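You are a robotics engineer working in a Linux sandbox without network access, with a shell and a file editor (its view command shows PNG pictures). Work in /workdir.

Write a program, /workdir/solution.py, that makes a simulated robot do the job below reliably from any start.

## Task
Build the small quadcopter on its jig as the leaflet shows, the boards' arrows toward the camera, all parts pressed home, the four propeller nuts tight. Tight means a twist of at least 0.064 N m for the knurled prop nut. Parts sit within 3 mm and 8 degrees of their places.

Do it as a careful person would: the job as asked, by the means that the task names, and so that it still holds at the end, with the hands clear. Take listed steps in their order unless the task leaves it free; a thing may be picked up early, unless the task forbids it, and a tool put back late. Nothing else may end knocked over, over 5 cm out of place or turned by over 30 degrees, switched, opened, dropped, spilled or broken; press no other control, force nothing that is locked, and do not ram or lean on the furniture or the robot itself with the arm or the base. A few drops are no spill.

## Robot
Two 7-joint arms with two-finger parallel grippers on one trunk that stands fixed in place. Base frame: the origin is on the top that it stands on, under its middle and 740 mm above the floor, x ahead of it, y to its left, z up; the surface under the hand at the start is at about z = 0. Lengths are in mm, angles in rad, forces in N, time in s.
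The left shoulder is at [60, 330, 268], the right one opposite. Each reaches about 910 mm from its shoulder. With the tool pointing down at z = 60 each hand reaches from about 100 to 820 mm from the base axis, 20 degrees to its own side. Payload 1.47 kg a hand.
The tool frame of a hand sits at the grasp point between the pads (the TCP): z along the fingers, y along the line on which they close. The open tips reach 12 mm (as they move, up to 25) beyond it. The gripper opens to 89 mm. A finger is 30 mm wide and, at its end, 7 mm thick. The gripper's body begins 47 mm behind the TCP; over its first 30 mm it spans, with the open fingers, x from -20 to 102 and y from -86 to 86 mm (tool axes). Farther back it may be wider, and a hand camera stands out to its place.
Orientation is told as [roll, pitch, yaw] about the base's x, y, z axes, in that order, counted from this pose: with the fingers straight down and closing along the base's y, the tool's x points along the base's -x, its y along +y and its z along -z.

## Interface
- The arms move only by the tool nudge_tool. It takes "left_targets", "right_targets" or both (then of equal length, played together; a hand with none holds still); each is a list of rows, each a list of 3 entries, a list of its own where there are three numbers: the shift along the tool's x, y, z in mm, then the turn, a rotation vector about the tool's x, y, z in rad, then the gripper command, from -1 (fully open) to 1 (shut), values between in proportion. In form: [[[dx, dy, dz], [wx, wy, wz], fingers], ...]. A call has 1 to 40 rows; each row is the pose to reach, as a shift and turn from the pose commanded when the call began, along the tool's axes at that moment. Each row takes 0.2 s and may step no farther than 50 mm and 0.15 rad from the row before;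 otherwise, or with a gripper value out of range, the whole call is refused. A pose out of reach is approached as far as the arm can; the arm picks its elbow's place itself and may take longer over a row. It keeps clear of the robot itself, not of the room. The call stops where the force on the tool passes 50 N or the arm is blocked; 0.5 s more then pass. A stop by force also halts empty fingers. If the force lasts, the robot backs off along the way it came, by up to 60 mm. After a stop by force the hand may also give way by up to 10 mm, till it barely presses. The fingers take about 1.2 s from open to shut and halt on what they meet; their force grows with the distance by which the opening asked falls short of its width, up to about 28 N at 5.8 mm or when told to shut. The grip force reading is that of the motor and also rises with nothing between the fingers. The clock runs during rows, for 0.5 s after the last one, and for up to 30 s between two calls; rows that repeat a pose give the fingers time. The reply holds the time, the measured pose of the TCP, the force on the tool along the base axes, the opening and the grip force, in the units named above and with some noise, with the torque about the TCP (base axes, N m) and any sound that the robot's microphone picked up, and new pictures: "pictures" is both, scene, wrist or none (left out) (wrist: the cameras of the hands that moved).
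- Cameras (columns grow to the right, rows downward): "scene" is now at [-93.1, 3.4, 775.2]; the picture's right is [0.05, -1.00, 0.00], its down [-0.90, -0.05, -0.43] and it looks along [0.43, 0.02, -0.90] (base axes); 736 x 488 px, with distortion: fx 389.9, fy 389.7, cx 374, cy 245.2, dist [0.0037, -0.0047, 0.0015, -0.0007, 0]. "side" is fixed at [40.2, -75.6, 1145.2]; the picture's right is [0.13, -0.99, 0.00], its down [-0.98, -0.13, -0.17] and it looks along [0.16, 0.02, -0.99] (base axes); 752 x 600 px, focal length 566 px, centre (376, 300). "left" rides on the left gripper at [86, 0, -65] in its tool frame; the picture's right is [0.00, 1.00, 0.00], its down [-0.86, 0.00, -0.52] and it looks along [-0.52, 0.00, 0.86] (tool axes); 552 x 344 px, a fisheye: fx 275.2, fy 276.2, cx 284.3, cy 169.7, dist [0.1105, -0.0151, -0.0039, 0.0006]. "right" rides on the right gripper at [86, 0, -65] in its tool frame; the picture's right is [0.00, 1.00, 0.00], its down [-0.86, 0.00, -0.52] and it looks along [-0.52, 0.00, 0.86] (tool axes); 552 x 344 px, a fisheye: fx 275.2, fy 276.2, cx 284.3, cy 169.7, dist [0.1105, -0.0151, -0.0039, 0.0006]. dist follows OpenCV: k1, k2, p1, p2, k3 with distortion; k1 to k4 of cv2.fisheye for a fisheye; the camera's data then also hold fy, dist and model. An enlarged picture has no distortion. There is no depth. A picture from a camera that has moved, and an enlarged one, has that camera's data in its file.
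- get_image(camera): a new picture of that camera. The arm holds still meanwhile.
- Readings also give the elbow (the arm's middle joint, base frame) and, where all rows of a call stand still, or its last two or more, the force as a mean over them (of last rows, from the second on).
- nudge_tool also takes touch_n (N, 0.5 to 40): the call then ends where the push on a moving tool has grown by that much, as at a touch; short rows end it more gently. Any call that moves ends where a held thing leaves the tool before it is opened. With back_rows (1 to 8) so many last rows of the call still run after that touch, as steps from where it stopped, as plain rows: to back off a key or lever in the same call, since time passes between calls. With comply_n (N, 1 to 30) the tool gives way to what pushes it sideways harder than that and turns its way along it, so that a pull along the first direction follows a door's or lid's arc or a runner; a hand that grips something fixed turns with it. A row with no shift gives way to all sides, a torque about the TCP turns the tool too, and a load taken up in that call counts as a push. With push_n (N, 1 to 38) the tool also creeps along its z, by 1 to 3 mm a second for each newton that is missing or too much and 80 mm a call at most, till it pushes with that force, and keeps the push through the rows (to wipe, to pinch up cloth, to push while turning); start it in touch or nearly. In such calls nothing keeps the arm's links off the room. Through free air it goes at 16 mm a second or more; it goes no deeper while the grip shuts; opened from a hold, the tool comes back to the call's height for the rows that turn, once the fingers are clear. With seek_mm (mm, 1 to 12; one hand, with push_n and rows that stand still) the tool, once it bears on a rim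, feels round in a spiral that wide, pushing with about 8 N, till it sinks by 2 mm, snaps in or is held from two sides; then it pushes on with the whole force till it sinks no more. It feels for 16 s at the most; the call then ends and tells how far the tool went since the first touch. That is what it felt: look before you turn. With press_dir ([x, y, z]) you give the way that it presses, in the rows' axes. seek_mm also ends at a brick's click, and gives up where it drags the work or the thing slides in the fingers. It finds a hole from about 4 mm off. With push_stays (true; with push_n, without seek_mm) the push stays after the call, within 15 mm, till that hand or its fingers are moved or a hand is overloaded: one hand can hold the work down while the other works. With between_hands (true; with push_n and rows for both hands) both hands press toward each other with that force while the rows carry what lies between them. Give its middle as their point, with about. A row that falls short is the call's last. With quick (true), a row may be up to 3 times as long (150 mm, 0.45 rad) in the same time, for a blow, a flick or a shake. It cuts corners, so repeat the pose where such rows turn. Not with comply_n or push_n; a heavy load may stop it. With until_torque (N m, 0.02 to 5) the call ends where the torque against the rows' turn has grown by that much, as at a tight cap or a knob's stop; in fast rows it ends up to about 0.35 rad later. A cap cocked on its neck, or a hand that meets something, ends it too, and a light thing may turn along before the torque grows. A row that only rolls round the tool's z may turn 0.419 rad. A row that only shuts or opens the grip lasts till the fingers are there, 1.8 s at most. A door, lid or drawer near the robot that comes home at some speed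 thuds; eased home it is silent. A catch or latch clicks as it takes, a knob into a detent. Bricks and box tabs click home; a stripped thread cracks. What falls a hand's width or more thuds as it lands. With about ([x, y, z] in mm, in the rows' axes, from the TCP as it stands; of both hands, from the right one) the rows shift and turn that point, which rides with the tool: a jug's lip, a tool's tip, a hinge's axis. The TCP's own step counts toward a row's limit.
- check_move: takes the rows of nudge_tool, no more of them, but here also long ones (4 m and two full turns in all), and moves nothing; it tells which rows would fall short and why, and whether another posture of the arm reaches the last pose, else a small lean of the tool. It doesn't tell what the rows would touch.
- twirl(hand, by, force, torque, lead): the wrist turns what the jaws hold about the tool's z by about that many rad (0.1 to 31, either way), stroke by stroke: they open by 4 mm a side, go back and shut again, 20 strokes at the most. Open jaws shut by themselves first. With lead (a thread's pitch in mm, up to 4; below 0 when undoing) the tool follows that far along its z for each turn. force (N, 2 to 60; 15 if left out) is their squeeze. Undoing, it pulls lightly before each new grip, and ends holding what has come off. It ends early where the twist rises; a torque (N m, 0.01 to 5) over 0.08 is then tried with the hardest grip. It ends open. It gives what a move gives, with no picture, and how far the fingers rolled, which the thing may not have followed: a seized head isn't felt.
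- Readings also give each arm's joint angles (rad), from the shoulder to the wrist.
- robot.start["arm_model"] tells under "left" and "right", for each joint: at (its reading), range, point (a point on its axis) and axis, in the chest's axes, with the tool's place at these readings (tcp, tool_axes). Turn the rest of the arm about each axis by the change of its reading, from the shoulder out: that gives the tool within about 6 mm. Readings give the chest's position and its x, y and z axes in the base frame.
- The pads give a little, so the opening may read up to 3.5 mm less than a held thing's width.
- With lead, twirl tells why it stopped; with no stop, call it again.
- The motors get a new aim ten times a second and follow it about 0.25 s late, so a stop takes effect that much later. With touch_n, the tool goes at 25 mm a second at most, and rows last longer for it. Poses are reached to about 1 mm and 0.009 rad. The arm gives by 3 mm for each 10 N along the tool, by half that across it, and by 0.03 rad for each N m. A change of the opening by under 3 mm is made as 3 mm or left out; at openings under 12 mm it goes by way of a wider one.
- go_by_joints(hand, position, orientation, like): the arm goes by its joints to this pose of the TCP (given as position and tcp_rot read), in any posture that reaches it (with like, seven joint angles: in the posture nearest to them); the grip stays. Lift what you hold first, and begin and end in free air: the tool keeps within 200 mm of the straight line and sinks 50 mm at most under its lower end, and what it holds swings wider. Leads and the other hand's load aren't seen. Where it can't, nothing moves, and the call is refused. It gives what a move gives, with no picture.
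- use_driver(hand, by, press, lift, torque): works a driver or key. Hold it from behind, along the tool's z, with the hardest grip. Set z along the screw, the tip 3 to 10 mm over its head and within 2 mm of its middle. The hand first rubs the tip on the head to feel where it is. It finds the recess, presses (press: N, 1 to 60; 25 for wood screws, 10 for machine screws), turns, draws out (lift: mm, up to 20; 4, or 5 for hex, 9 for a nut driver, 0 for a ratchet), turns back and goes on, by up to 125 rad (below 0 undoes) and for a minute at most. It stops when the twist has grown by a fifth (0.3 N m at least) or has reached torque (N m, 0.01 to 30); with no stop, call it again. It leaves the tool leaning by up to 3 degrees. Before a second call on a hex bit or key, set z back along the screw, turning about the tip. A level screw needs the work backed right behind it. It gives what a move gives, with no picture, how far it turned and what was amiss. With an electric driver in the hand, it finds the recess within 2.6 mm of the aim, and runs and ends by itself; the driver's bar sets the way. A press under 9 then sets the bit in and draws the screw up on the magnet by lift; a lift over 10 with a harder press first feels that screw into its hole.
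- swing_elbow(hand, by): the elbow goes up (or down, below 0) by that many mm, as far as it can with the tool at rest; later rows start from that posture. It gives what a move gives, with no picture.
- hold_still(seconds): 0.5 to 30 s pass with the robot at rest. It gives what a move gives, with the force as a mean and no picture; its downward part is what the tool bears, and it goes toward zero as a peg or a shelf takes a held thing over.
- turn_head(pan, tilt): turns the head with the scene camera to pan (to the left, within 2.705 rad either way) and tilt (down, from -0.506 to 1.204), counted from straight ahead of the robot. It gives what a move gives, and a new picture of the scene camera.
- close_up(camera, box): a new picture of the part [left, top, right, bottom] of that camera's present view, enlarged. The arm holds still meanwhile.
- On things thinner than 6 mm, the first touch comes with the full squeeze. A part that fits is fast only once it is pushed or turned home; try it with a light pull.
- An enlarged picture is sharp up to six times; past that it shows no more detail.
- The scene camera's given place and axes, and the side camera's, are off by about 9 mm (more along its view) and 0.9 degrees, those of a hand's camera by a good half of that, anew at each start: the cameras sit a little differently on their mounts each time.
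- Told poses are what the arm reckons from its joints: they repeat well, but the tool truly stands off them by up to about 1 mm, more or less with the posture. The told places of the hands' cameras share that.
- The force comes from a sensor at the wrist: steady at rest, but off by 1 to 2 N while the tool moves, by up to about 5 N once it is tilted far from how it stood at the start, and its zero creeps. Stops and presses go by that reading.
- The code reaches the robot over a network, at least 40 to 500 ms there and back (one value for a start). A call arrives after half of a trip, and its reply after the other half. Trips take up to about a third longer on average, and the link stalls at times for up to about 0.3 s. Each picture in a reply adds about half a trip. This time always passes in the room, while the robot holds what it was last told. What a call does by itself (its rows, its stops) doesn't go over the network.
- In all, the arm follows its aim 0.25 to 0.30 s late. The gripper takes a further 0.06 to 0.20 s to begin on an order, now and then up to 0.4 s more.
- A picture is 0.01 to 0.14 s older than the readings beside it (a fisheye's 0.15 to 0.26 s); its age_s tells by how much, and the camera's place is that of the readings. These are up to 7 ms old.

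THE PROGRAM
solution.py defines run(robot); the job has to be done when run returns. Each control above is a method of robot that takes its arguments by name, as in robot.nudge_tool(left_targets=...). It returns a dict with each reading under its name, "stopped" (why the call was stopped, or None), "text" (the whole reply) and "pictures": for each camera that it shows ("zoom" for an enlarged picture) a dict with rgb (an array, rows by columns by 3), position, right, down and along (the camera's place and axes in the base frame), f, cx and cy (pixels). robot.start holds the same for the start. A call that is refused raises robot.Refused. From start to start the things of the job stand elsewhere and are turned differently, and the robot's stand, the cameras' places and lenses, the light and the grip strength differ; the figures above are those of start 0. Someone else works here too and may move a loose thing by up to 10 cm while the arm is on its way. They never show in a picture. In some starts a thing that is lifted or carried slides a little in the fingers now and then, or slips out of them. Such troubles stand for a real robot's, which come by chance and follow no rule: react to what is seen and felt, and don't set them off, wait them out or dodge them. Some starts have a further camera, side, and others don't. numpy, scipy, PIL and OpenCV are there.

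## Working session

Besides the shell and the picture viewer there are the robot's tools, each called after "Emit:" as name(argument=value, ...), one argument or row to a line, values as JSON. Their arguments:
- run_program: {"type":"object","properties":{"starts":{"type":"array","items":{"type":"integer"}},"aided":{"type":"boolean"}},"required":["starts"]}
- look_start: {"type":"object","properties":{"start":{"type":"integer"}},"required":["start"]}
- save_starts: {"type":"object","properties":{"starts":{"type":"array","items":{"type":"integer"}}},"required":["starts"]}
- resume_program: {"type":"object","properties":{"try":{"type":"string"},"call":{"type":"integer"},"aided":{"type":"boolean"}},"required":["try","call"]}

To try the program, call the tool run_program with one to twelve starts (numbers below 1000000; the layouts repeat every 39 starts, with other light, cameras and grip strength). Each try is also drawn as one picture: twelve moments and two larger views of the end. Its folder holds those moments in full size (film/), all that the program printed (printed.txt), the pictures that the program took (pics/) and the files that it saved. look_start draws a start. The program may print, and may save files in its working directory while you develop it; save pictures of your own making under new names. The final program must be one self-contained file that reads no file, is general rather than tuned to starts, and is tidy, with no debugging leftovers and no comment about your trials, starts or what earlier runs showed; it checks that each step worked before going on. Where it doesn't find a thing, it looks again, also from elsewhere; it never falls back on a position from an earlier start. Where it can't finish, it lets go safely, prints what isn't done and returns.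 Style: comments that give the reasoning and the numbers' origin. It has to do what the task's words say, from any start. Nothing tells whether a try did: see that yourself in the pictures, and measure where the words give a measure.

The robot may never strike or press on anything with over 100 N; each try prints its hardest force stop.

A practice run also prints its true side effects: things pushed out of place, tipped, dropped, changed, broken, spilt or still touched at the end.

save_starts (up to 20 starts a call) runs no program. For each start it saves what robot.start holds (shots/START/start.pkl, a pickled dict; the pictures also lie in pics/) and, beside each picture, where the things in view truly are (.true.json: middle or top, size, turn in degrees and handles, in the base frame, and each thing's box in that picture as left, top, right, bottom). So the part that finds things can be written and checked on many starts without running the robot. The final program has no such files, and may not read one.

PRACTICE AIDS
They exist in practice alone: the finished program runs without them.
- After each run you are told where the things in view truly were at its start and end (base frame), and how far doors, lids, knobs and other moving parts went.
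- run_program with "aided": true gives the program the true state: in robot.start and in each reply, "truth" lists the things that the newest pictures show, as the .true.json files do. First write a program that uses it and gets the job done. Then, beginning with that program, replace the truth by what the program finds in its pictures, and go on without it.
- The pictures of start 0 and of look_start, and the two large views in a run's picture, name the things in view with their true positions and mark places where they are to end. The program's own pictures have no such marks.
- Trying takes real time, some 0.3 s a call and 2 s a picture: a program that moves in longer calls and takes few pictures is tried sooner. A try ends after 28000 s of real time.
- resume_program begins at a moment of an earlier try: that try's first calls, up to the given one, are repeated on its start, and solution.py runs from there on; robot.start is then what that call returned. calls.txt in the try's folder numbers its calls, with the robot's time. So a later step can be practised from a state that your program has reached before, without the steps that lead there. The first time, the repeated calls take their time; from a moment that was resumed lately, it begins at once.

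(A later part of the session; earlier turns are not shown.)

```bash
cd /workdir && cat src/40_models.py src/45_finding.py
```

```text
# ---------------------------------------------------------------------------------------------
# The kit, as measured in enlarged pictures. The frame's origin is the middle of its top face,
# x toward the camera's pocket. A part's origin is the middle of its underside, as it is mounted.
# ---------------------------------------------------------------------------------------------

MOTORS = [(60.0 * a, 66.0 * b) for a, b in CORNERS]
STACK_PINS = [(15.25 * a, 15.25 * b) for a, b in CORNERS]
STANDOFFS = (40.0, 0.0), (-40.0, 0.0)
FRAME_HEIGHT = 21.4                 # of the frame's top face above the table
PEG_HEIGHT = 15.4                   # of the propellers on their rack


def frame_shape():
    shape = [box(23.7, 23.7, 0, 7, (66, 0), 1.08, "tbsh"),              # camera pocket
             box(16.7, 22.7, 0, 7, (-60, 0), 1.08, "tbsh"),             # receiver pocket
             cylinder(13.5, 0, 13.2, (-88, 0), 8, "bs"),                # antenna socket
             cylinder(12.66, 12.2, 14, (-88, 0), 9.45, "th")]
    for at in MOTORS:
        shape += [cylinder(31, -3, 0, at, edges="t"), cylinder(23, 3, 14.3, at, edges="ts"),
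                  cylinder(20, 13.3, 16, at, edges="t"), cylinder(5, 16, 32.5, at, edges="s"),
                  cylinder(3, 32, 34, at, edges="t")]
    for at in STACK_PINS:
        shape += [cylinder(6, 0, 2.4, at, edges="t"), cylinder(3, 2.4, 31.5, at, edges="s"),
                  cylinder(1.6, 31, 33, at, edges="t")]
    for at in STANDOFFS:
        shape += [cylinder(7.5, 0, 36.2, at), cylinder(5, 36.2, 42.5, at, edges="s"),
                  cylinder(3, 42, 44, at, edges="t")]
    return shape


def jig_shape():
    """The frame's plates and the jig under them. They only serve as obstacles."""
    shape = [box(156, 168, -FRAME_HEIGHT, -13), box(24, 212, -FRAME_HEIGHT, -13),
             box(180, 29, -4, 0, (-9, 0)), box(42, 42, -4, 0)]
    shape += [box(178, 15, -4, 0).moved(turn(z=np.arctan2(y, x))) for x, y in MOTORS[:2]]
    return shape + [cylinder(31, -13, 0, at) for at in MOTORS]


def board_shape():
    shape = [box(38, 38, 3.9, 5.4, edges="t")]
    return shape + [cylinder(7.5, 0, 9, at, 3.7, "th") for at in STACK_PINS]


def guard_shape():
    """The wall flares toward its upper rim."""
    shape = [cylinder(86, 0, 26, bore=82.3, edges="b"), cylinder(88.3, 26, 30, bore=86, edges="th"),
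             cylinder(82.5, 0, 0.1, bore=82.3, edges="h"), cylinder(28.6, 0, 12, bore=24.1, edges="tbh")]
    spoke = box(27, 3.75, 0, 3, (27.7, 0), edges="t")
    return shape + [spoke.moved(turn(z=i * np.pi / 2)) for i in range(4)]


def ring_of(radius, z, count=12):
    angle = (np.arange(count) + 0.5) * 2 * np.pi / count
    return np.c_[radius * np.cos(angle), radius * np.sin(angle), np.full(count, z)]


def grid_of(xs, ys, zs):
    return np.array(list(itertools.product(xs, ys, zs)), float)


class Kind:
    """A kind of part.

    colours: names of colours, each with the points where it shows; the first is the plainest.
    rests: the poses in which it may lie, the usual one first.
    period: the turn about the vertical after which it then looks the same; 0 if it is round.
    sides: (turn about its z, width, height of the fingertips) for each way to close the fingers on it.
    press: (opening, height) of the fingertips that press it till it snaps in, if it does.
    """

    def __init__(self, name, shape, colours, period, sides, press=None, rests=(np.eye(4),)):
        self.name, self.shape, self.colours, self.rests, self.period = name, shape, colours, rests, period
        self.sides, self.press = sides, press
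        self.cloud = cloud_of(shape)
        self.middle = (self.cloud.min(0) + self.cloud.max(0)) / 2
        self.radius = np.hypot(*((self.cloud - self.middle) @ rests[0][:2, :3].T).T).max()


def all_round(ways, width, tips, first=0.0):
    return [(first + way * 2 * np.pi / ways, width, tips) for way in range(ways)]


def board(name, colour):
    """The colour shows best along the edges, between the grommets."""
    spots = np.vstack([grid_of((-17.5, 17.5), (-9, -5, 5, 9), [5.4]),
                       grid_of((-9, -5, 5, 9), (-17.5, 17.5), [5.4])])
    return Kind(name, board_shape(), {colour: spots}, np.pi / 2, all_round(4, 38, 1.2))


def propeller(colour):
    """The twisted blades have no fixed outline, so only the hub's edges are looked for."""
    shape = [cylinder(13.7, 0, 8.5, bore=5.6, edges="bs"), cylinder(12.7, 8.5, 9, bore=5.6, edges="th"),
             box(31, 12, 1, 8, (22.5, 0), edges=""), box(31, 12, 1, 8, (-22.5, 0), edges="")]
    spots = np.vstack([grid_of((-33, -27, -21, -15, 15, 21, 27, 33), [0], [4.5]), ring_of(4.7, 9, 4)])
    return Kind(colour + " propeller", shape, {colour: spots}, np.pi, all_round(2, 13.7, 1.0),
                rests=[shift(z=PEG_HEIGHT), np.eye(4)])


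FRAME, JIG = frame_shape(), jig_shape()
ON_ITS_SIDE = turn(y=np.pi / 2)

BOARDS = board("speed control board", "green"), board("flight control board", "blue"), board("video board", "purple")
PROPELLERS = ORANGE_PROPELLER, TEAL_PROPELLER = propeller("orange"), propeller("teal")
CAMERA = Kind(
    "camera",
    [box(19, 19, 0, 20.6)]
    + placed([cylinder(12, 9.5, 17.5), cylinder(10, 17, 18.5, edges="t")], shift(z=13.5) @ ON_ITS_SIDE),
    {"red": grid_of((-6, 0, 6), (-6, 0, 6), [20.6])},
    2 * np.pi, all_round(2, 19, 10.0), press=(0, 20.6))
RECEIVER = Kind(
    "receiver",
    [box(12, 18, 0, 18)],
    {"pale": grid_of([-4], (-6, 0, 6), (5, 10, 15))},
    np.pi, all_round(2, 18, 9.0), press=(0, 18), rests=[shift(z=6) @ ON_ITS_SIDE, np.eye(4)])
ANTENNA = Kind(
    "antenna",
    [cylinder(6.5, 0.5, 14.6, edges="bs"), cylinder(12, 15.2, 26.8), cylinder(4, 26.8, 51, edges="s"),
     cylinder(16.6, 53.1, 63.3), cylinder(10.6, 50.5, 66, edges="t")],
    {"green": grid_of([-7], (-4, 0, 4), (55, 58, 61)), "black": grid_of([-3], (-2.5, 2.5), (19, 23))},
    2 * np.pi, all_round(24, 16.6, 50.0), press=(0, 66),
    rests=[shift(z=z) @ turn(y=np.radians(angle)) for z, angle in ((4.6, 86), (3.4, 75), (13, 94), (13, 86))])
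GUARD = Kind(
    "guard",
    guard_shape(),
    {"dark": np.vstack([ring_of(43.5, 30), ring_of(13.2, 12, 8)])},
    np.pi / 2, all_round(24, 28.6, 4.0), press=(0, 3))         # the fingers shut on its hub, over the spokes
NUT = Kind(
    "nut",
    [cylinder(16.3, 3, 14, bore=5.6, edges="tbsh"), cylinder(10, 0, 14, bore=5.6, edges="h")],
    {"pale": ring_of(5.5, 14, 8)},
    0, all_round(24, 16.3, 3.0))
DECK = Kind(
    "deck",
    [box(98.2, 36, 0, 3.5), box(66, 36, 3.5, 14, wall=1.55, edges="tbsh")]
    + [cylinder(8, 0, 3.5, at, 5.9, "h") for at in STANDOFFS],
    {"yellow": np.vstack([grid_of((-27, -9, 9, 27), (-17, 17), [13.5]), grid_of((-32, 32), (-8, 8), [13.5])])},
    np.pi, all_round(2, 36, 1.5) + all_round(2, 66, 5.0, np.pi / 2),
    press=(27, 14))                                             # one fingertip on each wall of its pocket
BATTERY = Kind(
    "battery",
    [box(60, 30, 0, 22.9, edges="bs"), box(58.7, 30, 22, 23, edges="t"), box(48.9, 29.9, 22, 23, edges="t")],
    {"pale": grid_of((-20, -10, 0, 10, 20), (-10, 10), [23]), "dark": grid_of((-27, 27), (-9, 0, 9), [23])},
    np.pi, all_round(2, 30, 13.0) + all_round(2, 60, 13.0, np.pi / 2), press=(0, 23))
KINDS = (*BOARDS, *PROPELLERS, CAMERA, RECEIVER, ANTENNA, GUARD, NUT, DECK, BATTERY)

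LEAFLET = placed([box(428, 306, -3, 0, (0, 153))], turn(z=np.pi / 2) @ turn(x=np.pi / 3))


class Seat:
    """Where a part belongs on the frame.

    guide: the height of the pins, shaft or pocket that lead it there.
    ways: into how many equal turns about its z it fits there alike, counted from angle.
    push: the force with which it is led down in the fingers.
    let_go: how far above its place it may be when they open.
    rest: how far above its place it then stands. A catch holds it 1.4 mm up till it is pressed.
    aside: how far along the frame from its middle it is pressed.
    """

    def __init__(self, kind, at, height, guide, ways, angle=0.0, push=14, let_go=3.0, rest=0.0, aside=0.0):
        self.kind, self.entry, self.push, self.let_go, self.aside = kind, guide - height, push, let_go, aside
        self.rest = 1.4 if kind.press else rest
        self.poses = [shift(*at, height) @ turn(z=angle + i * 2 * np.pi / ways) for i in range(ways)]
        self.name = f"{kind.name} at x {at[0]:.0f}, y {at[1]:.0f} of the frame"


# The leaflet's steps in their order. It shows the guards' spokes along the diagonals, the blades
# across the frame, and teal propellers front left and rear right.
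SEATS = [
    *(Seat(kind, (0, 0), 2.4 + 9 * i, 33, 1) for i, kind in enumerate(BOARDS)),
    # Over the receiver's middle the shut fingers would graze the rear standoff.
    Seat(RECEIVER, (-60, 0), 0, 7, 2, aside=-4),
    Seat(CAMERA, (66, 0), 0, 7, 1),
    # The antenna hangs in slanted fingers, where a harder push would swing it.
    Seat(ANTENNA, (-88, 0), 0, 14, 24, push=8),
    # A guard that is pushed over its motor's edge cocks and wedges; let go there, it slides down.
    *(Seat(GUARD, at, 0, 16, 4, np.pi / 4, push=4, let_go=16.5) for at in MOTORS),
    *(Seat(TEAL_PROPELLER if x * y > 0 else ORANGE_PROPELLER, (x, y), 16, 34, 2, np.pi / 2) for x, y in MOTORS),
    # A nut drops onto its thread six turns above its place.
    *(Seat(NUT, at, 25, 34, 24, push=10, let_go=8.2, rest=4.8) for at in MOTORS),
    Seat(DECK, (0, 0), 36.2, 44, 2),
    Seat(BATTERY, (0, 0), 39.7, 50.2, 2, let_go=4.5),
]


class Part:
    """One part, at a pose; merit tells how well it matched there."""

    def __init__(self, kind, pose, merit=1.0):
        self.kind, self.pose, self.merit = kind, pose, merit
        self.measured = False               # whether the pose comes from close views

    def centre(self):
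        return carry(self.pose, self.kind.middle)

    def is_lying(self):
        return lean(self.pose) > 0.3

    def shape(self):
        return placed(self.kind.shape, self.pose)

    def cloud(self):
        return carry(self.pose, self.kind.cloud)


# ---------------------------------------------------------------------------------------------
# Finding things: colour tells where to look, the edges tell whether it is there.
# ---------------------------------------------------------------------------------------------

def blobs(view, tint, size, level, most=14):
    """Where patches of a colour, about size mm across, lie at that height; the clearest first."""
    sigma = size / 3 * view.scale(view.on_level(view.size / 2, level))
    shrink = max(1, int(sigma / 2))
    mask = cv2.blur(view.tint(tint).astype(np.float32), (shrink, shrink))[::shrink, ::shrink]
    inner, outer = (cv2.GaussianBlur(mask, (0, 0), k * sigma / shrink) for k in (1, 2))
    standing_out = inner - outer
    peaks = np.argwhere((standing_out == ndimage.maximum_filter(standing_out, 7)) & (standing_out > 0.03))
    peaks = peaks[np.argsort(-standing_out[tuple(peaks.T)])][:most]
    return view.on_level(shrink * peaks[:, ::-1], level)


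def colour_share(view, kind, pose):
    """How fully a part at this pose shows its colours; three of four spots count as all."""
    return np.prod([min(1.0, 1.3 * view.lookup(view.tint(colour), carry(pose, spots)).mean())
                    for colour, spots in kind.colours.items()])


def headings(kind, step):
    """Turns that move a part's rim by step mm, over one period."""
    count = max(1, int(kind.period * kind.radius / step))
    return np.arange(count) * kind.period / count


def match(view, kind, poses, reach, grain):
    """The best of these poses, slid by up to reach mm, with its merit from edges and colour."""
    found = [(score * (0.25 + 0.75 * colour_share(view, kind, pose)), pose)
             for score, pose in search(view, kind.shape, poses, reach, grain)]
    return max(found, key=lambda entry: entry[0], default=(0.0, poses[0]))


def swivelled(kind, pose, angles):
    """The pose turned about the vertical through the part's middle."""
    middle = shift(*carry(pose, kind.middle))
    return [middle @ turn(z=angle) @ inverse(middle) @ pose for angle in angles]


def locate(view, kind, poses, reach):
    """(merit, pose) of a part that lies within reach of one of these poses, in two rounds."""
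    pose = match(view, kind, poses, reach, 0.6)[1]
    angles = np.arange(-4, 5) * 0.5 / kind.radius if kind.period else [0]
    return match(view, kind, swivelled(kind, pose, angles), 2.0, 0.3)


def sightings(view, kind, wanted):
    """Parts of a kind that a view may show, at the places that wanted lets pass."""
    grain = max(0.7, 1.0 / view.scale(view.on_level(view.size / 2, 0)))
    (colour, marks), found = next(iter(kind.colours.items())), []
    for rest in kind.rests:
        spots = carry(rest, marks)
        middle, size = spots.mean(0), np.sort(np.ptp(spots[:, :2], axis=0)).mean() + 6
        places = blobs(view, colour, size, middle[2])
        for place in places[wanted(places)]:
            poses = [shift(*place) @ turn(z=angle) @ shift(*-middle) @ rest for angle in headings(kind, 4.0)]
            merit, pose = match(view, kind, poses, 3 + 0.3 * size, grain)
            # The first rest is the usual one; another has to fit clearly better.
            found.append(Part(kind, pose, merit if rest is kind.rests[0] else 0.9 * merit))
    return found


def find_frame(view):
    """(merit, pose) of the frame. Two of its red motor caps, side by side, propose a pose.

    From afar its two ends look alike.
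    """
    best = 0.0, None
    caps = blobs(view, "red", 22, FRAME_HEIGHT + 16)
    for (first, second), i in itertools.product(itertools.permutations(caps, 2), range(4)):
        a, b = np.array(MOTORS[i - 1]), np.array(MOTORS[i])
        if abs(np.linalg.norm(second - first) - np.linalg.norm(b - a)) > 6:
            continue
        angle = np.arctan2(*(second - first)[1::-1]) - np.arctan2(*(b - a)[::-1])
        pose = shift(*(first + second) / 2) @ turn(z=angle) @ shift(*-(a + b) / 2, -16)
        if view.lookup(view.tint("red"), carry(pose, np.c_[MOTORS, np.full(4, 16)])).sum() >= 3:
            best = max([best] + search(view, FRAME, [pose], 5, 1.0), key=lambda entry: entry[0])
    return best


def home_in(view, shape, pose, reach, depth):
    """(score, pose) of the frame in the view of a camera whose own place is not known yet.

    It may show up to reach mm aside, and depth mm nearer or farther than the camera is told.
    """
    sight = unit(pose[:3, 3] - view.eye)
    for share, (farther, angle) in itertools.product((1, 0.5, 0.2), ((depth, 0), (0, 0.08))):
        poses = [shift(*sight * farther * step) @ pose @ turn(z=angle * step) for step in np.linspace(-share, share, 9)]
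        score, pose = (search(view, shape, poses, reach * share ** 2 + 3, 0.5 + 0.5 * share) or [(0.0, pose)])[0]
    return score, pose


def find_leaflet(view, table):
    """The leaflet's pose. It stands about 200 mm behind the table's origin, under the frame.

    Its paper and print are less brown than the table, the wall and the boxes round it.
    """
    sheet, pose = LEAFLET[0], table @ shift(-200)
    for step in (16, 8, 4, 2):
        rims = [np.vstack([points for points, _ in sheet.rim(sheet.half, 0, 15)]) * (1 + side * (step + 1) / sheet.half)
                for side in (-1, 1)]
        poses = [pose @ shift(x, y) @ turn(z=angle / 200) for x, y, angle in step * grid_of(*[range(-4, 5)] * 3)]
        pixels = view.project([carry(pose @ sheet.pose, rims) for pose in poses])
        red, _, blue = np.moveaxis(view.sample(pixels) + 5, -1, 0)
        contrast = np.clip(-np.diff(np.log(blue / red), axis=1), -0.25, 0.25)
        pose = poses[np.argmax((contrast * view.shows(pixels[:, 1:])).sum((1, 2)))]
    return pose


def arrow_turn(view, pose):
    """(clearness, turn) that brings a board's x along its white arrow.

    The arrow spans from (8, +-6) to (17, 0). Each row and column of the pattern sums to
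    nothing, so only slanted edges score, and chips and glare do not.
    """
    spots = grid_of(np.arange(8.5, 17.1, 0.5), np.arange(-6, 6.1, 0.5), [5.8])
    pattern = 1.0 * (np.abs(spots[:, 1]) < (17 - spots[:, 0]) * 6 / 9).reshape(18, -1)
    pattern -= pattern.mean(0)
    pattern -= pattern.mean(1)[:, None]
    colours = np.array([view.sample(view.project(carry(pose @ turn(z=i * np.pi / 2), spots))) for i in range(4)])
    light = np.log(colours.min(2) + 10)
    light = np.maximum(light, np.median(light))                # dark chips count as plain board
    scores = light @ pattern.ravel() / np.sum(pattern ** 2)
    return scores.max() - max(0.0, np.sort(scores)[-2]), turn(z=scores.argmax() * np.pi / 2)


def led_turn(view, pose):
    """(clearness, pose) of a lying receiver, turned so that its z leaves the face with the LED."""
    middle = shift(*RECEIVER.middle)
    best = 0.0, pose
    for i in range(4):
        turned = pose @ middle @ turn(x=i * np.pi / 2) @ inverse(middle)
        if unit(view.eye - turned[:3, 3]) @ turned[:3, 2] > 0.2:
            colours = view.sample(view.project(carry(turned, grid_of(range(-4, 5), range(-7, 8), [18.3]))))
            green = np.log((colours[:, 1] + 5) / (colours[:, ::2].mean(1) + 5))
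            best = max(best, (np.sort(green)[-5] - np.median(green), turned), key=lambda entry: entry[0])
    return best


def along_blades(view, kind, pose):
    """A propeller's pose, turned to where its colour lies round the hub."""
    angles = np.radians(np.arange(-30, 31))
    radii = np.r_[-34:-11, 12:35]
    points = np.stack([np.outer(np.cos(angles), radii), np.outer(np.sin(angles), radii),
                       np.full((len(angles), len(radii)), 4.5)], -1)
    weight = view.lookup(view.tint(*kind.colours), carry(pose, points)).sum(1)
    return pose @ turn(z=weight @ angles / max(1, weight.sum()))


def overlap(first, second):
    """Whether two sightings claim the same spot. The antenna alone may lie on another part."""
    apart = np.linalg.norm(first.centre() - second.centre())
    if apart > first.kind.radius + second.kind.radius or (first.kind is ANTENNA) != (second.kind is ANTENNA):
        return False
    if first.kind is second.kind and apart < 0.7 * first.kind.radius:
        return True
    for one, other in ((first, second), (second, first)):
        footprint = cv2.convexHull(other.cloud()[:, :2].astype(np.float32))
        if cv2.pointPolygonTest(footprint, tuple(one.centre()[:2]), True) > -4:
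            return True
    return False


def measure(part, views):
    """Refines a loose part's pose from close views. Tells whether it is known well enough now."""
    kind, view = part.kind, views[-1]
    if kind is ANTENNA:
        # It may lie with an end on something; two views tell its height and slope.
        head = kind.colours["green"].mean(0)
        level = shift(*carry(part.pose, head)) @ turn(z=np.arctan2(part.pose[1, 2], part.pose[0, 2]))
        fits = []
        for rest in kind.rests:
            start = level @ shift(*-carry(rest, head)[:2], -level[2, 3]) @ rest
            pose = locate(view, kind, swivelled(kind, start, np.arange(-3, 4) * 0.07), 10)[1]
            fits.append(refine(views, kind.shape, pose, (0.5, 3, 3, 0.05, 0.08, 0.001) * np.array([6, 1, 1, 1, 1, 1]),
                               pose @ shift(z=33), reaches=(3, 2, 1.5, 1, 0.6, 0.4)))
        fit = max(fits, key=lambda fit: fit.share)
        part.pose = fit.pose
        return len(views) > 1 and fit.share > 0.5
    pose = locate(view, kind, swivelled(kind, part.pose, np.arange(-2, 3) * 2.5 / kind.radius), 4)[1]
    fit = refine([view], kind.shape, pose, (2, 2, 0.3, 0.003, 0.003, 0.05 if kind.period else 0.001))
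    part.pose = fit.pose
    if fit.share < 0.55:
        return False
    if kind in PROPELLERS:
        part.pose = along_blades(view, kind, along_blades(view, kind, part.pose))
    if kind in BOARDS:
        clearness, quarter = arrow_turn(view, part.pose)
        part.pose = part.pose @ quarter
        return clearness > 0.15
    if kind is RECEIVER:
        clearness, part.pose = led_turn(view, part.pose)
        return clearness > 0.1
    return True


def hand_eye(shots, shape, frame):
    """The hand camera's error and the frame's pose that agree best with (tool pose, picture) shots, or None."""
    def mount(error):
        return HAND_CAMERA @ as_pose(error) @ inverse(HAND_CAMERA)

    def mismatch(unknowns):
        pose = as_pose([*unknowns[6:9], 0, 0, unknowns[9]])
        # The camera is told to within about 8 mm and 0.01 rad; the table is the base's level.
        terms = [unknowns[:6] / [8, 8, 8, 0.01, 0.01, 0.01], [(unknowns[8] - FRAME_HEIGHT) / 0.2]]
        for tool, in_camera, weights in sights:
            seen = tool @ mount(unknowns[:6]) @ in_camera
            terms.append(weights @ np.r_[(seen - pose)[:3, 3], as_step(seen @ inverse(pose))[3:]])
        return np.concatenate(terms)

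    unknowns = np.r_[np.zeros(6), frame[:2, 3], FRAME_HEIGHT, heading(frame)]
    for attempt in range(4):
        frame, sights = as_pose([*unknowns[6:9], 0, 0, unknowns[9]]), []
        for tool, picture in shots:
            camera = tool @ mount(unknowns[:6])
            view = View(picture, camera @ inverse(tool))
            start = frame if attempt else home_in(view, shape, frame, 60, 30)[1]
            fit = refine([view], shape, start, (4, 4, 4, 0.02, 0.02, 0.03), reaches=(2, 1.5, 1, 0.7, 0.5, 0.5))
            if fit.share > 0.45:
                # The arm's own pose is good to about 0.4 mm and 0.002 rad.
                spread = np.linalg.inv(fit.info + 1e-6 * np.eye(6)) + np.diag([0.4] * 3 + [0.002] * 3) ** 2
                sights.append((tool, inverse(camera) @ fit.pose, np.linalg.inv(np.linalg.cholesky(spread))))
        unknowns = least_squares(mismatch, unknowns, loss="soft_l1", f_scale=2.0).x
    if len(sights) < 3:
        return None
    frame, error = as_pose([*unknowns[6:9], 0, 0, unknowns[9]]), mount(unknowns[:6])
    # These close views also tell the frame's front from its rear.
    views = [View(picture, tool @ error @ inverse(tool)) for tool, picture in shots]
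    return error, max(frame, frame @ turn(z=np.pi),
                      key=lambda pose: sum(search(view, shape, [pose], 1)[0][0] for view in views))
```

```bash
cd /workdir && cat src/50_arm.py src/55_room.py src/58_moving.py
```

```text
# ---------------------------------------------------------------------------------------------
# The arms.
# ---------------------------------------------------------------------------------------------

FULL_OPENING = 89.0
FINGER_HALF_WIDTH = 16.0
HAND_CAMERA = shift(86, 0, -65)                     # its place in the tool frame
HAND_CAMERA_AXIS = np.array([-0.517, 0.0, 0.856])


class Trouble(Exception):
    """A step did not go as planned and has to be tried anew."""


class Hopeless(Exception):
    """A step cannot be done."""


def tip_reach(opening):
    """How far the tips reach beyond the TCP; measured by touching the table."""
    return np.interp(opening, [0, 16, 28, 40, 55, 70, 89], [24.3, 25.2, 25.1, 24.2, 22.4, 18.7, 12.2])


def finger_shape(opening, closed=None):
    """The fingers with their links, and the room they pass in closing; measured in pictures."""
    closed = opening if closed is None else closed
    tip, shape = tip_reach(closed), []
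    for side in (1, -1):
        for width, thickness, back, front in ((32, 7, 41, 0), (20, 13.7, 48, 10.5)):
            inner, outer = closed / 2, opening / 2 + thickness
            shape.append(box(width, outer - inner, tip - back, tip - front, (0, side * (inner + outer) / 2)))
        shape.append(rod((0, side * (opening / 2 + 10), tip - 51), (0, side * (opening / 2 + 43), tip - 70), 14))
    return shape


@functools.lru_cache(None)
def hand_model(opening, closed):
    """The hand up to the wrist, as solids and as points."""
    fingers = finger_shape(opening, closed)
    body = [box(55, 104, -100, -47, (3.5, 0)), box(76, 104, -155, -100), box(26, 60, -121, -82, (-46, 0)),
            box(76, 34, -100, -64, (69, 0)), cylinder(96, -290, -155)]
    return fingers + body, np.vstack([cloud_of(fingers, 5), cloud_of(body, 16)])


class Kinematics:
    """The arm model that the robot tells, used to choose postures."""

    def __init__(self, model, chest):
        self.at, self.limits = np.array(model["at"]), np.array(model["range"])
        self.points = np.array(model["point"]) + chest
        self.axes = unit(np.array(model["axis"]))
        self.tool = shift(*(np.array(model["tcp"]) + chest))
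        self.tool[:3, :3] = Rotation.from_matrix(np.array(model["tool_axes"]).T).as_matrix()
        self.base = self.points[0] * [1, 1, 0]

    def forward(self, q):
        """The tool's pose, and a point on each joint's axis with that axis."""
        chain, points, axes = np.eye(4), [], []
        for point, axis, angle in zip(self.points, self.axes, q - self.at):
            points.append(chain[:3, :3] @ point + chain[:3, 3])
            axes.append(chain[:3, :3] @ axis)
            joint = turn(*(axis * angle))
            joint[:3, 3] = point - joint[:3, :3] @ point
            chain = chain @ joint
        return chain @ self.tool, np.array(points), np.array(axes)

    def _solve(self, pose, swivel):
        """Joint angles for a pose with the elbow up and the third joint at swivel, or None."""
        x, y, _ = pose[:3, 3] - 200 * pose[:3, 2] - self.base
        q = np.array([np.arctan2(y, x) * self.axes[0, 2] - swivel, 0.2, swivel, 2.1, 0, 1.0, 0])
        q[6] = as_step(inverse(self.forward(q)[0]) @ pose)[5] * np.sign(self.axes[6] @ self.tool[:3, 2])
        free = [0, 1, 3, 4, 5, 6]
        for _ in range(30):
            now, points, axes = self.forward(q)
            error = np.r_[(pose - now)[:3, 3] / 300, cv2.Rodrigues(pose[:3, :3] @ now[:3, :3].T)[0].ravel()]
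            if np.abs(error).max() < 2e-3:
                q[[0, 4, 6]] = wrap(q[[0, 4, 6]])
                return q
            slopes = np.vstack([np.cross(axes, now[:3, 3] - points).T / 300, axes.T])[:, free]
            step = slopes.T @ np.linalg.solve(slopes @ slopes.T + 1e-4 * np.eye(6), error)
            q[free] += step / max(1.0, np.abs(step).max() / 0.4)
        return None

    def posture(self, pose):
        """Joint angles for a pose, off the joints' ends and with a bent elbow, or None.

        Near the base the elbow folds fully; swinging it aside gains some room there.
        """
        spare = np.array([0.1, 0.1, 0.1, 0.01, 0.1, 0.1, 0.2])
        for swivel in (0.0, 0.4, -0.4, 0.8, -0.8):
            q = self._solve(pose, swivel)
            if q is None or q[3] < 0.75 or abs(q[6]) > self.limits[6, 1] - spare[6]:
                return None
            if np.all(q > self.limits[:, 0] + spare) and np.all(q < self.limits[:, 1] - spare):
                return q
        return None


class Arm:
    """One arm with its gripper and hand camera."""

    def __init__(self, robot, side):
        self.robot, self.side = robot, side
        self.kin = Kinematics(robot.start["arm_model"][side], np.array(robot.start["chest position"]))
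        self.lens = robot.start["pictures"][side]
        self.mount = np.eye(4)              # error of the told camera, in the tool frame
        self.frame = None                   # the frame's pose as this arm measures it
        self.wood = WOOD_RATIOS
        self.allowed = {}                   # the robot's answers about poses near its body
        self.note(robot.start)
        self.aim = self.pose                # the commanded pose, which rows count from
        self.opening = self.width           # the commanded opening

    def note(self, reply):
        self.reply = reply
        self.pose = shift(*reply[self.side + "_position"])
        self.pose[:3, :3] = Rotation.from_euler("xyz", reply[self.side + "_tcp_rot"]).as_matrix()
        self.pose = self.pose @ FINGERS_DOWN
        self.q = np.array(reply[self.side + "_joint angles"])
        self.width = reply[self.side + "_grip_width"]
        self.squeeze = reply[self.side + "_gripper_force"]
        self.force = np.array(reply[self.side + "_ft_force"])
        self.twist = reply[self.side + "_wrist_torque"][2]
        return reply

    def _rows(self, steps, opening):
        grip = float(np.clip(1 - 2 * opening / FULL_OPENING, -1, 1))
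        return {self.side + "_targets": [[step[:3].tolist(), step[3:].tolist(), grip] for step in steps]}

    def _line(self, poses, pace):
        """Rows along straight lines through the poses, at most pace mm and 0.14 rad apart."""
        steps, last, back = [], self.aim, inverse(self.aim)
        for pose in poses:
            step = as_step(inverse(last) @ pose)
            count = int(max(1, np.ceil(np.linalg.norm(step[:3]) / pace), np.ceil(np.linalg.norm(step[3:]) / 0.14)))
            count = min(count, 40 // len(poses))
            steps += [as_step(back @ last @ as_pose(step * i / count)) for i in range(1, count + 1)]
            last = pose
        return self._rows(steps, self.opening)

    def can_glide(self, pose):
        return "fall short" not in self.robot.check_move(**self._line([pose], 1000))["text"]

    def is_allowed(self, pose, opening):
        """Whether the robot's own check finds any posture for the pose."""
        key = round(opening), *np.rint(pose[:3] * [20, 20, 20, 0.3]).ravel()
        if key not in self.allowed:
            text = self.robot.check_move(**self._rows([as_step(inverse(self.aim) @ pose)], opening))["text"]
            self.allowed[key] = "no clear posture" not in text
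        return self.allowed[key]

    def _arrived(self, pose):
        """Tells whether a move reached the pose, and works out what is commanded now.

        A stop leaves that on the move's line. An arm that presses stands off it, by up to 0.7 mm
        for each newton; one that is off without pressing has fallen short and stays where it is.
        """
        line, way = (pose - self.aim)[:3, 3], (self.pose - self.aim)[:3, 3]
        if self.reply["stopped"]:
            pose = self.aim @ as_pose(as_step(inverse(self.aim) @ pose) * (way @ line) / max(line @ line, 1.0))
        off = as_step(inverse(pose) @ self.pose)
        give = 0.0 if self.reply["stopped"] else np.linalg.norm(self.force)
        near = np.linalg.norm(off[:3]) < 3 + 0.8 * give and np.linalg.norm(off[3:]) < 0.03 + 0.003 * give
        self.aim = pose if near else self.pose
        return near and not self.reply["stopped"]

    def glide(self, *poses, opening=None, pace=45.0, **options):
        """Moves in straight lines. Tells whether the last pose was reached."""
        if opening is not None:
            self.opening = opening
        self.note(self.robot.nudge_tool(**self._line(poses, pace), **options))
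        return self._arrived(poses[-1])

    def set_opening(self, opening):
        self.glide(self.aim, opening=opening)
        return self.width

    def lowest(self):
        """The height of the fingers' lowest corner."""
        return carry(self.aim, hand_model(round(self.opening), round(self.opening))[1])[:, 2].min()

    def heard_snap(self):
        return "heard: snap" in self.reply["text"]

    def twirl(self, **options):
        """Turns what is between the fingers. Tells whether its twist ended that."""
        self.note(self.robot.twirl(hand=self.side, **options))
        self.aim, self.opening = self.pose, self.width
        return "twist" in (self.reply["stopped"] or "")

    def swing(self, pose, q):
        """Goes by the joints into posture q. Tells whether it got there."""
        angles = Rotation.from_matrix((pose @ FINGERS_DOWN)[:3, :3]).as_euler("xyz")
        try:
            self.note(self.robot.go_by_joints(hand=self.side, position=pose[:3, 3].tolist(),
                                              orientation=angles.tolist(), like=q.tolist()))
        except self.robot.Refused:
            return False
        return self._arrived(pose)

    def photo(self, point, radius):
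        """An enlarged picture from the hand camera of what lies within radius of a point."""
        lens = self.lens
        ray = carry(inverse(self.pose @ self.mount @ HAND_CAMERA), point)
        ray = np.array([ray[1], ray @ np.cross(HAND_CAMERA_AXIS, [0, 1, 0]), ray @ HAND_CAMERA_AXIS])
        angle = np.arctan2(np.hypot(*ray[:2]), ray[2])
        bent = angle * (1 + sum(k * angle ** (2 * i + 2) for i, k in enumerate(lens["dist"])))
        middle = np.array([lens["cx"], lens["cy"]]) + lens["f"] * bent * unit(ray[:2])
        size = np.array(lens["rgb"].shape[1::-1])
        half = np.clip(lens["f"] * np.arctan(radius / np.linalg.norm(ray)), 26, size[1] / 2 - 1)
        middle = np.clip(middle, half, size - half)
        reply = self.robot.close_up(camera=self.side, box=np.r_[middle - half, middle + half].tolist())
        return reply["pictures"]["zoom"]

    def view(self, point, radius):
        """The same as a View, with the camera's error taken out and the fingers as screens."""
        return View(self.photo(point, radius), self.pose @ self.mount @ inverse(self.pose),
                    placed(finger_shape(self.width + 1), self.pose), self.wood)


# ---------------------------------------------------------------------------------------------
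# What stands where, and how near a hand would come to it.
# ---------------------------------------------------------------------------------------------

# In a close view true parts match with 0.5 to 0.9, from the head with 0.4 and more.
# Chance likenesses seldom reach 0.45.
LEAST_MERIT, FAIR_MERIT, SURE_MERIT = 0.3, 0.42, 0.55
TALLEST_LOOSE = 32          # a guard
TALLEST_NEAR = 90           # the boxes by the leaflet and the finished quadcopter

# The workplace round the jig, x toward the robot and y to its right. The table's edge lies 395 mm
# before the jig and the wall as far behind it. The neighbouring places begin 450 mm to its left
# and 570 mm to its right, and their charts, 260 mm tall, a little farther out.
WORKPLACE = np.array([[-320, -460], [390, 560]])
BOUNDS = [box(200, 4000, 0, 2000, (-480, 0)), box(500, 1000, 0, 275, (-200, -1045)),
          box(400, 1000, 0, 275, (-300, 1085))]
# The cardboard boxes on either side of the leaflet, to within 15 mm. They look too like the table to be seen.
BOXES = [box(140, 132, 0, 80, (-296, -343)), box(120, 190, 0, 90, (-312, 410))]


class Room:
    """The jig's surroundings, from the frame's pose, the head's view and the places of the arms' bases."""

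    def __init__(self, frame, view, bases):
        self.frame, self.bases = frame, bases
        self.table = frame @ shift(z=-FRAME_HEIGHT) @ turn(z=np.pi * (frame[0, 0] > 0))
        leaflet = find_leaflet(view, self.table)
        self.loose = []                     # Parts on the table
        self.mounted = []                   # Parts on the frame, in the frame's own axes
        self.rack = {}                      # solids under the propellers that were seen on pegs
        self.leaflet = placed(LEAFLET, leaflet)
        # The head's post: pedestal, neck, bracket and pole. Each arm's flange, column and plugs.
        self.plinths = [cylinder(102, 0, 62), cylinder(66, 62, 94), box(194, 50, 93, 120, (-21, 0)),
                        cylinder(72, 90, 128, (-84, 0)), rod((0, 0, 120), (-140, 0, 650), 32)]
        for x, y, _ in bases:
            self.plinths += [cylinder(128, 0, 10, (x, y)), cylinder(100, 0, 160, (x, y)), box(60, 60, 0, 55, (x - 75, y))]
        # Above the columns the shoulders swing.
        self.robot = list(self.plinths)
        for x, y, _ in bases:
            self.robot += [cylinder(130, 150, 200, (x, y)), cylinder(200, 200, 340, (x, y))]
        # The leaflet is only known from afar, so it counts as 3 mm nearer.
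        self.tall = placed(LEAFLET, leaflet @ shift(3)) + self.robot + placed(BOUNDS + BOXES, self.table)
        self.footprints = self.plinths + placed(BOXES, self.table) + placed([box(200, 400, 0, 9, (-115, 0))], leaflet)
        self.fixed_cloud = cloud_of(FRAME + JIG)
        self.overviews, self.last_sight = [], None

    def add(self, part):
        self.loose.append(part)
        if part.kind in PROPELLERS and part.pose[2, 3] > PEG_HEIGHT - 3 and part.merit > 0.5:
            self.rack[tuple(np.rint(part.pose[:2, 3] / 25))] = cylinder(92, 0, 8.5, part.pose[:2, 3])

    def assembly(self):
        """The frame with what is mounted, in its own axes."""
        return FRAME + [solid for part in self.mounted for solid in part.shape()]

    def on_table(self, points):
        """Which points lie where a part of the kit could."""
        local = carry(inverse(self.table), points)[:, :2]
        inside = np.all((local > WORKPLACE[0]) & (local < WORKPLACE[1]), axis=1)
        solids = self.footprints + placed(JIG[:1], self.frame)
        return inside & (np.min([solid.distance(points * [1, 1, 0] + [0, 0, 4]) for solid in solids], axis=0) > 5)

    def table_points(self, pitch):
        points = carry(self.table, grid_of(*(np.arange(*span, pitch) for span in WORKPLACE.T), [0]))
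        return points[self.on_table(points)]

    def needed(self, kind):
        return sum(seat.kind is kind for seat in SEATS) - sum(part.kind is kind for part in self.mounted)

    def wanting(self):
        """The kinds of which fewer have been seen for sure than are still needed."""
        return [kind for kind in KINDS
                if sum(part.kind is kind and part.merit > SURE_MERIT for part in self.loose) < self.needed(kind)]

    def likely(self):
        """The loose parts, without the doubtful sightings that exceed the number still needed."""
        return [part for part in self.loose if part.merit > SURE_MERIT or self.needed(part.kind) > sum(
            other.kind is part.kind and other.merit > part.merit for other in self.loose)]

    def cloud_near(self, point, without=()):
        """Points on all low things that a hand at this point could meet."""
        clouds = [carry(self.frame, cloud) for cloud in [self.fixed_cloud] + [p.cloud() for p in self.mounted]]
        clouds += [part.cloud() for part in self.likely() if part not in without]
        clouds += [cloud_of([solid], 5) for solid in self.rack.values()]
        points = np.vstack(clouds)
        # The hand widens upward, so tall things count from farther off.
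        return points[np.hypot(*(points - point)[:, :2].T) < 70 + 2.5 * points[:, 2]]

    def masked(self, view):
        """Where a view shows the quadcopter, its jig, the leaflet or the robot."""
        return view.covered(placed(self.assembly() + JIG, self.frame) + self.leaflet + self.plinths + view.screens, 1)

    def hidden(self, points, eye, screens=()):
        """Which points something tall hides from eye."""
        return np.any([solid.hides(points, eye) for solid in [*self.tall, *screens]], axis=0)

    @staticmethod
    def bare(view):
        return cv2.morphologyEx(view.tint("wood").astype(np.uint8), cv2.MORPH_CLOSE, np.ones((5, 5))) > 0

    def known(self, view):
        """Where a view shows bare table, the rack or a loose part that has been found."""
        solids = [solid for part in self.likely() for solid in part.shape()]
        return self.bare(view) | view.covered(solids + list(self.rack.values()), 3)

    def sight(self, view):
        """A view with the masks of where it shows nothing unknown, and where it is blocked."""
        fixed = view.covered(placed(self.assembly() + JIG, self.frame) + self.leaflet, 3)
        return view, self.known(view) | fixed, view.covered(view.screens, 2)

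    def seen_free(self, points):
        """Which points a camera has looked through. For low ones the newest sight decides."""
        free = np.zeros(len(points), bool)
        for view, clear, _ in self.overviews:
            free |= view.lookup(clear, points)
        if self.last_sight:
            view, clear, hidden = self.last_sight
            free &= ~view.lookup(~hidden, points) | (points[:, 2] > TALLEST_LOOSE)
            free |= view.lookup(clear & ~hidden, points)
        return free

    def gap_to_tall(self, points):
        return min(solid.distance(points).min() for solid in self.tall)

    def clearance(self, points):
        """How far these points of a hand and its load are from all that they could meet in passing."""
        return min(points[:, 2].min() - TALLEST_NEAR + 5, self.gap_to_tall(points))

    def risk(self, tool, opening, closed, cloud):
        """What it costs to have the hand at this pose among the points of cloud; inf: it would hit."""
        solids, points = hand_model(opening, closed)
        points, near = carry(tool, points), np.inf
        # The robot keeps its fingertips about 85 mm off the axes of the arms' bases.
        tips = carry(tool, grid_of([0], (-opening / 2 - 3, opening / 2 + 3), [tip_reach(opening)]))
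        leeway = min(np.hypot(*(tips - base)[:, :2].T).min() for base in self.bases) - 83
        if leeway < 0 or points[:, 2].min() < 0:
            return np.inf
        cloud = carry(inverse(tool), cloud)
        for solid in solids:
            close = cloud[np.abs(cloud[:, 2] - solid.pose[2, 3]) < np.linalg.norm(solid.half) + 10]
            near = min(near, solid.distance(close).min(initial=np.inf))
            if near < 0.6:
                return np.inf
        far = self.gap_to_tall(points)
        if far < 2:
            return np.inf
        unseen = ~self.seen_free(points[points[:, 2] < TALLEST_NEAR])
        return 10 * np.exp(-np.array([near / 2.5, far / 15, leeway / 8])).sum() + 0.25 * unseen.sum()


# ---------------------------------------------------------------------------------------------
# Getting about. One arm works at a time, while the other waits aside.
# ---------------------------------------------------------------------------------------------

ARM_CHANGE_COST = 4


class Mover:
    def __init__(self, robot):
        self.arms = [Arm(robot, "left"), Arm(robot, "right")]
        self.active = None                  # the arm that is not parked
        self.room = None                    # known after the first look round
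        self.failed = []                    # (arm, tool pose) that turned out not to work

    @staticmethod
    def parking(arm):
        """A pose high up beside the robot, out of the head's sight and the other arm's way."""
        side = np.sign(arm.kin.base[1])
        return shift(*(arm.kin.base + [-34, 430 * side, 400])) @ turn(z=0.05 * side) @ FINGERS_DOWN

    def use(self, arm):
        """Makes this the working arm (or none) and parks the other."""
        if self.active not in (None, arm):
            self.travel(self.active, self.parking(self.active))
        self.active = arm

    @staticmethod
    def hand_points(arm, load=None):
        """Points on the hand and on its load, in the tool frame."""
        points = hand_model(10 * int(arm.opening / 10 + 1), 20)[1][::2]
        return points if load is None else np.vstack([points, load[::4]])

    def raised(self, tool, height):
        """The pose that much higher. Close by the robot's body a tilted hand backs out along its fingers."""
        if min(solid.distance(tool[None, :3, 3])[0] for solid in self.room.plinths) < 70:
            return tool @ shift(z=height / tool[2, 2])
        return shift(z=height) @ tool

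    def lifted(self, arm, tool, load=None):
        """The pose above this one at which hand and load pass over all low things."""
        lowest = carry(tool, self.hand_points(arm, load))[:, 2].min()
        return self.raised(tool, max(0.0, TALLEST_NEAR + 13 - lowest))

    def workable(self, arm, tool, opening):
        """Whether the arm can take this pose, with the fingers that far open, and rise from it."""
        for other, pose in self.failed:
            if (other is arm and np.linalg.norm((pose - tool)[:2, 3]) < 30
                    and np.linalg.norm(as_step(inverse(pose) @ tool)[3:]) < 0.5):
                return False
        poses = tool, self.lifted(arm, tool)
        if any(arm.kin.posture(pose) is None for pose in poses):
            return False
        # Near its body the robot has limits of its own, so it is asked.
        if min(solid.distance(carry(tool, [[0, 0, -60]]))[0] for solid in self.room.robot) > 120:
            return True
        between = [self.raised(tool, height) for height in (15, 45) if tool[2, 3] + height < poses[1][2, 3]]
        return all(arm.is_allowed(pose, opening) for pose in [*poses, *between])

    def arm_cost(self, arm, tool):
        """Changing arms and long turns take time; the ends of the reach and the other arm cramp it."""
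        cost = 0.3 * abs(wrap(heading(tool) - heading(arm.aim))) if arm is self.active else ARM_CHANGE_COST
        for other in self.arms:
            reach = np.hypot(*(tool[:3, 3] - other.kin.base)[:2])
            cost += max(0, 250 - reach) / 20 + max(0, reach - 620) / 25 if other is arm else max(0, 260 - reach) / 14
        return cost

    @staticmethod
    def routes(arm, goal):
        """Ways to a goal as lists of poses: the direct one, then ever higher ones, also drawn in."""
        def drawn_in(pose):
            out = (pose[:3, 3] - arm.kin.base) * [1, 1, 0]
            return shift(*(380 * unit(out) - out)) @ pose

        yield [goal]
        for height in (190, 260, 340, 410):
            first, last = (shift(z=max(0.0, height - pose[2, 3])) @ pose for pose in (arm.aim, goal))
            yield from ([last, goal], [first, goal], [first, last, goal], [first, drawn_in(first), last, goal],
                        [first, drawn_in(last), last, goal], [first, drawn_in(first), drawn_in(last), last, goal])

    def legs(self, arm, route, points, least):
        """(pose, posture) for each leg of a route, or None if it passes nearer to something than least.

        Short and upright legs go in a straight line and have no posture; the others go by the joints.
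        """
        legs, here, now = [], arm.aim, arm.q
        shares = np.linspace(0.06, 0.94, 12)
        for pose in route:
            way, step, q = (pose - here)[:3, 3], as_step(inverse(here) @ pose), arm.kin.posture(pose)
            if q is None:
                return None
            straight = np.linalg.norm(way[:2]) < 70 and np.linalg.norm(step[3:]) < 0.3 and abs(q[6] - now[6]) < 1.5
            passed = (here @ as_pose(share * step) if straight else arm.kin.forward(now + share * (q - now))[0]
                      for share in shares)
            if any(self.room.clearance(carry(tool, points)) < least for tool in passed):
                return None
            if np.abs(step).max() > 1e-3:
                legs.append((pose, None if straight else q))
            here, now = pose, q
        return legs

    def travel(self, arm, goal, load=None):
        """Lifts the hand and brings it to a pose in free air."""
        start = self.lifted(arm, arm.aim, load)
        if start[2, 3] > arm.aim[2, 3] + 6 and not arm.glide(start, pace=30):
            raise Trouble(f"the {arm.side} hand was stopped on its way up")
        points = self.hand_points(arm, load)
        # Where start or goal lie close to something, the way need not keep farther off than they do.
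        least = min([8] + [self.room.clearance(carry(pose, points)) - 3 for pose in (arm.aim, goal)])
        plans = (self.legs(arm, route, points, least) for route in self.routes(arm, goal))
        for legs in itertools.islice((legs for legs in plans if legs is not None), 3):
            if all(arm.glide(pose) if q is None else arm.swing(pose, q) for pose, q in legs):
                return
            if arm.reply["stopped"]:
                break
        self.failed.append((arm, goal))
        raise Trouble(f"the {arm.side} hand did not get through")
```

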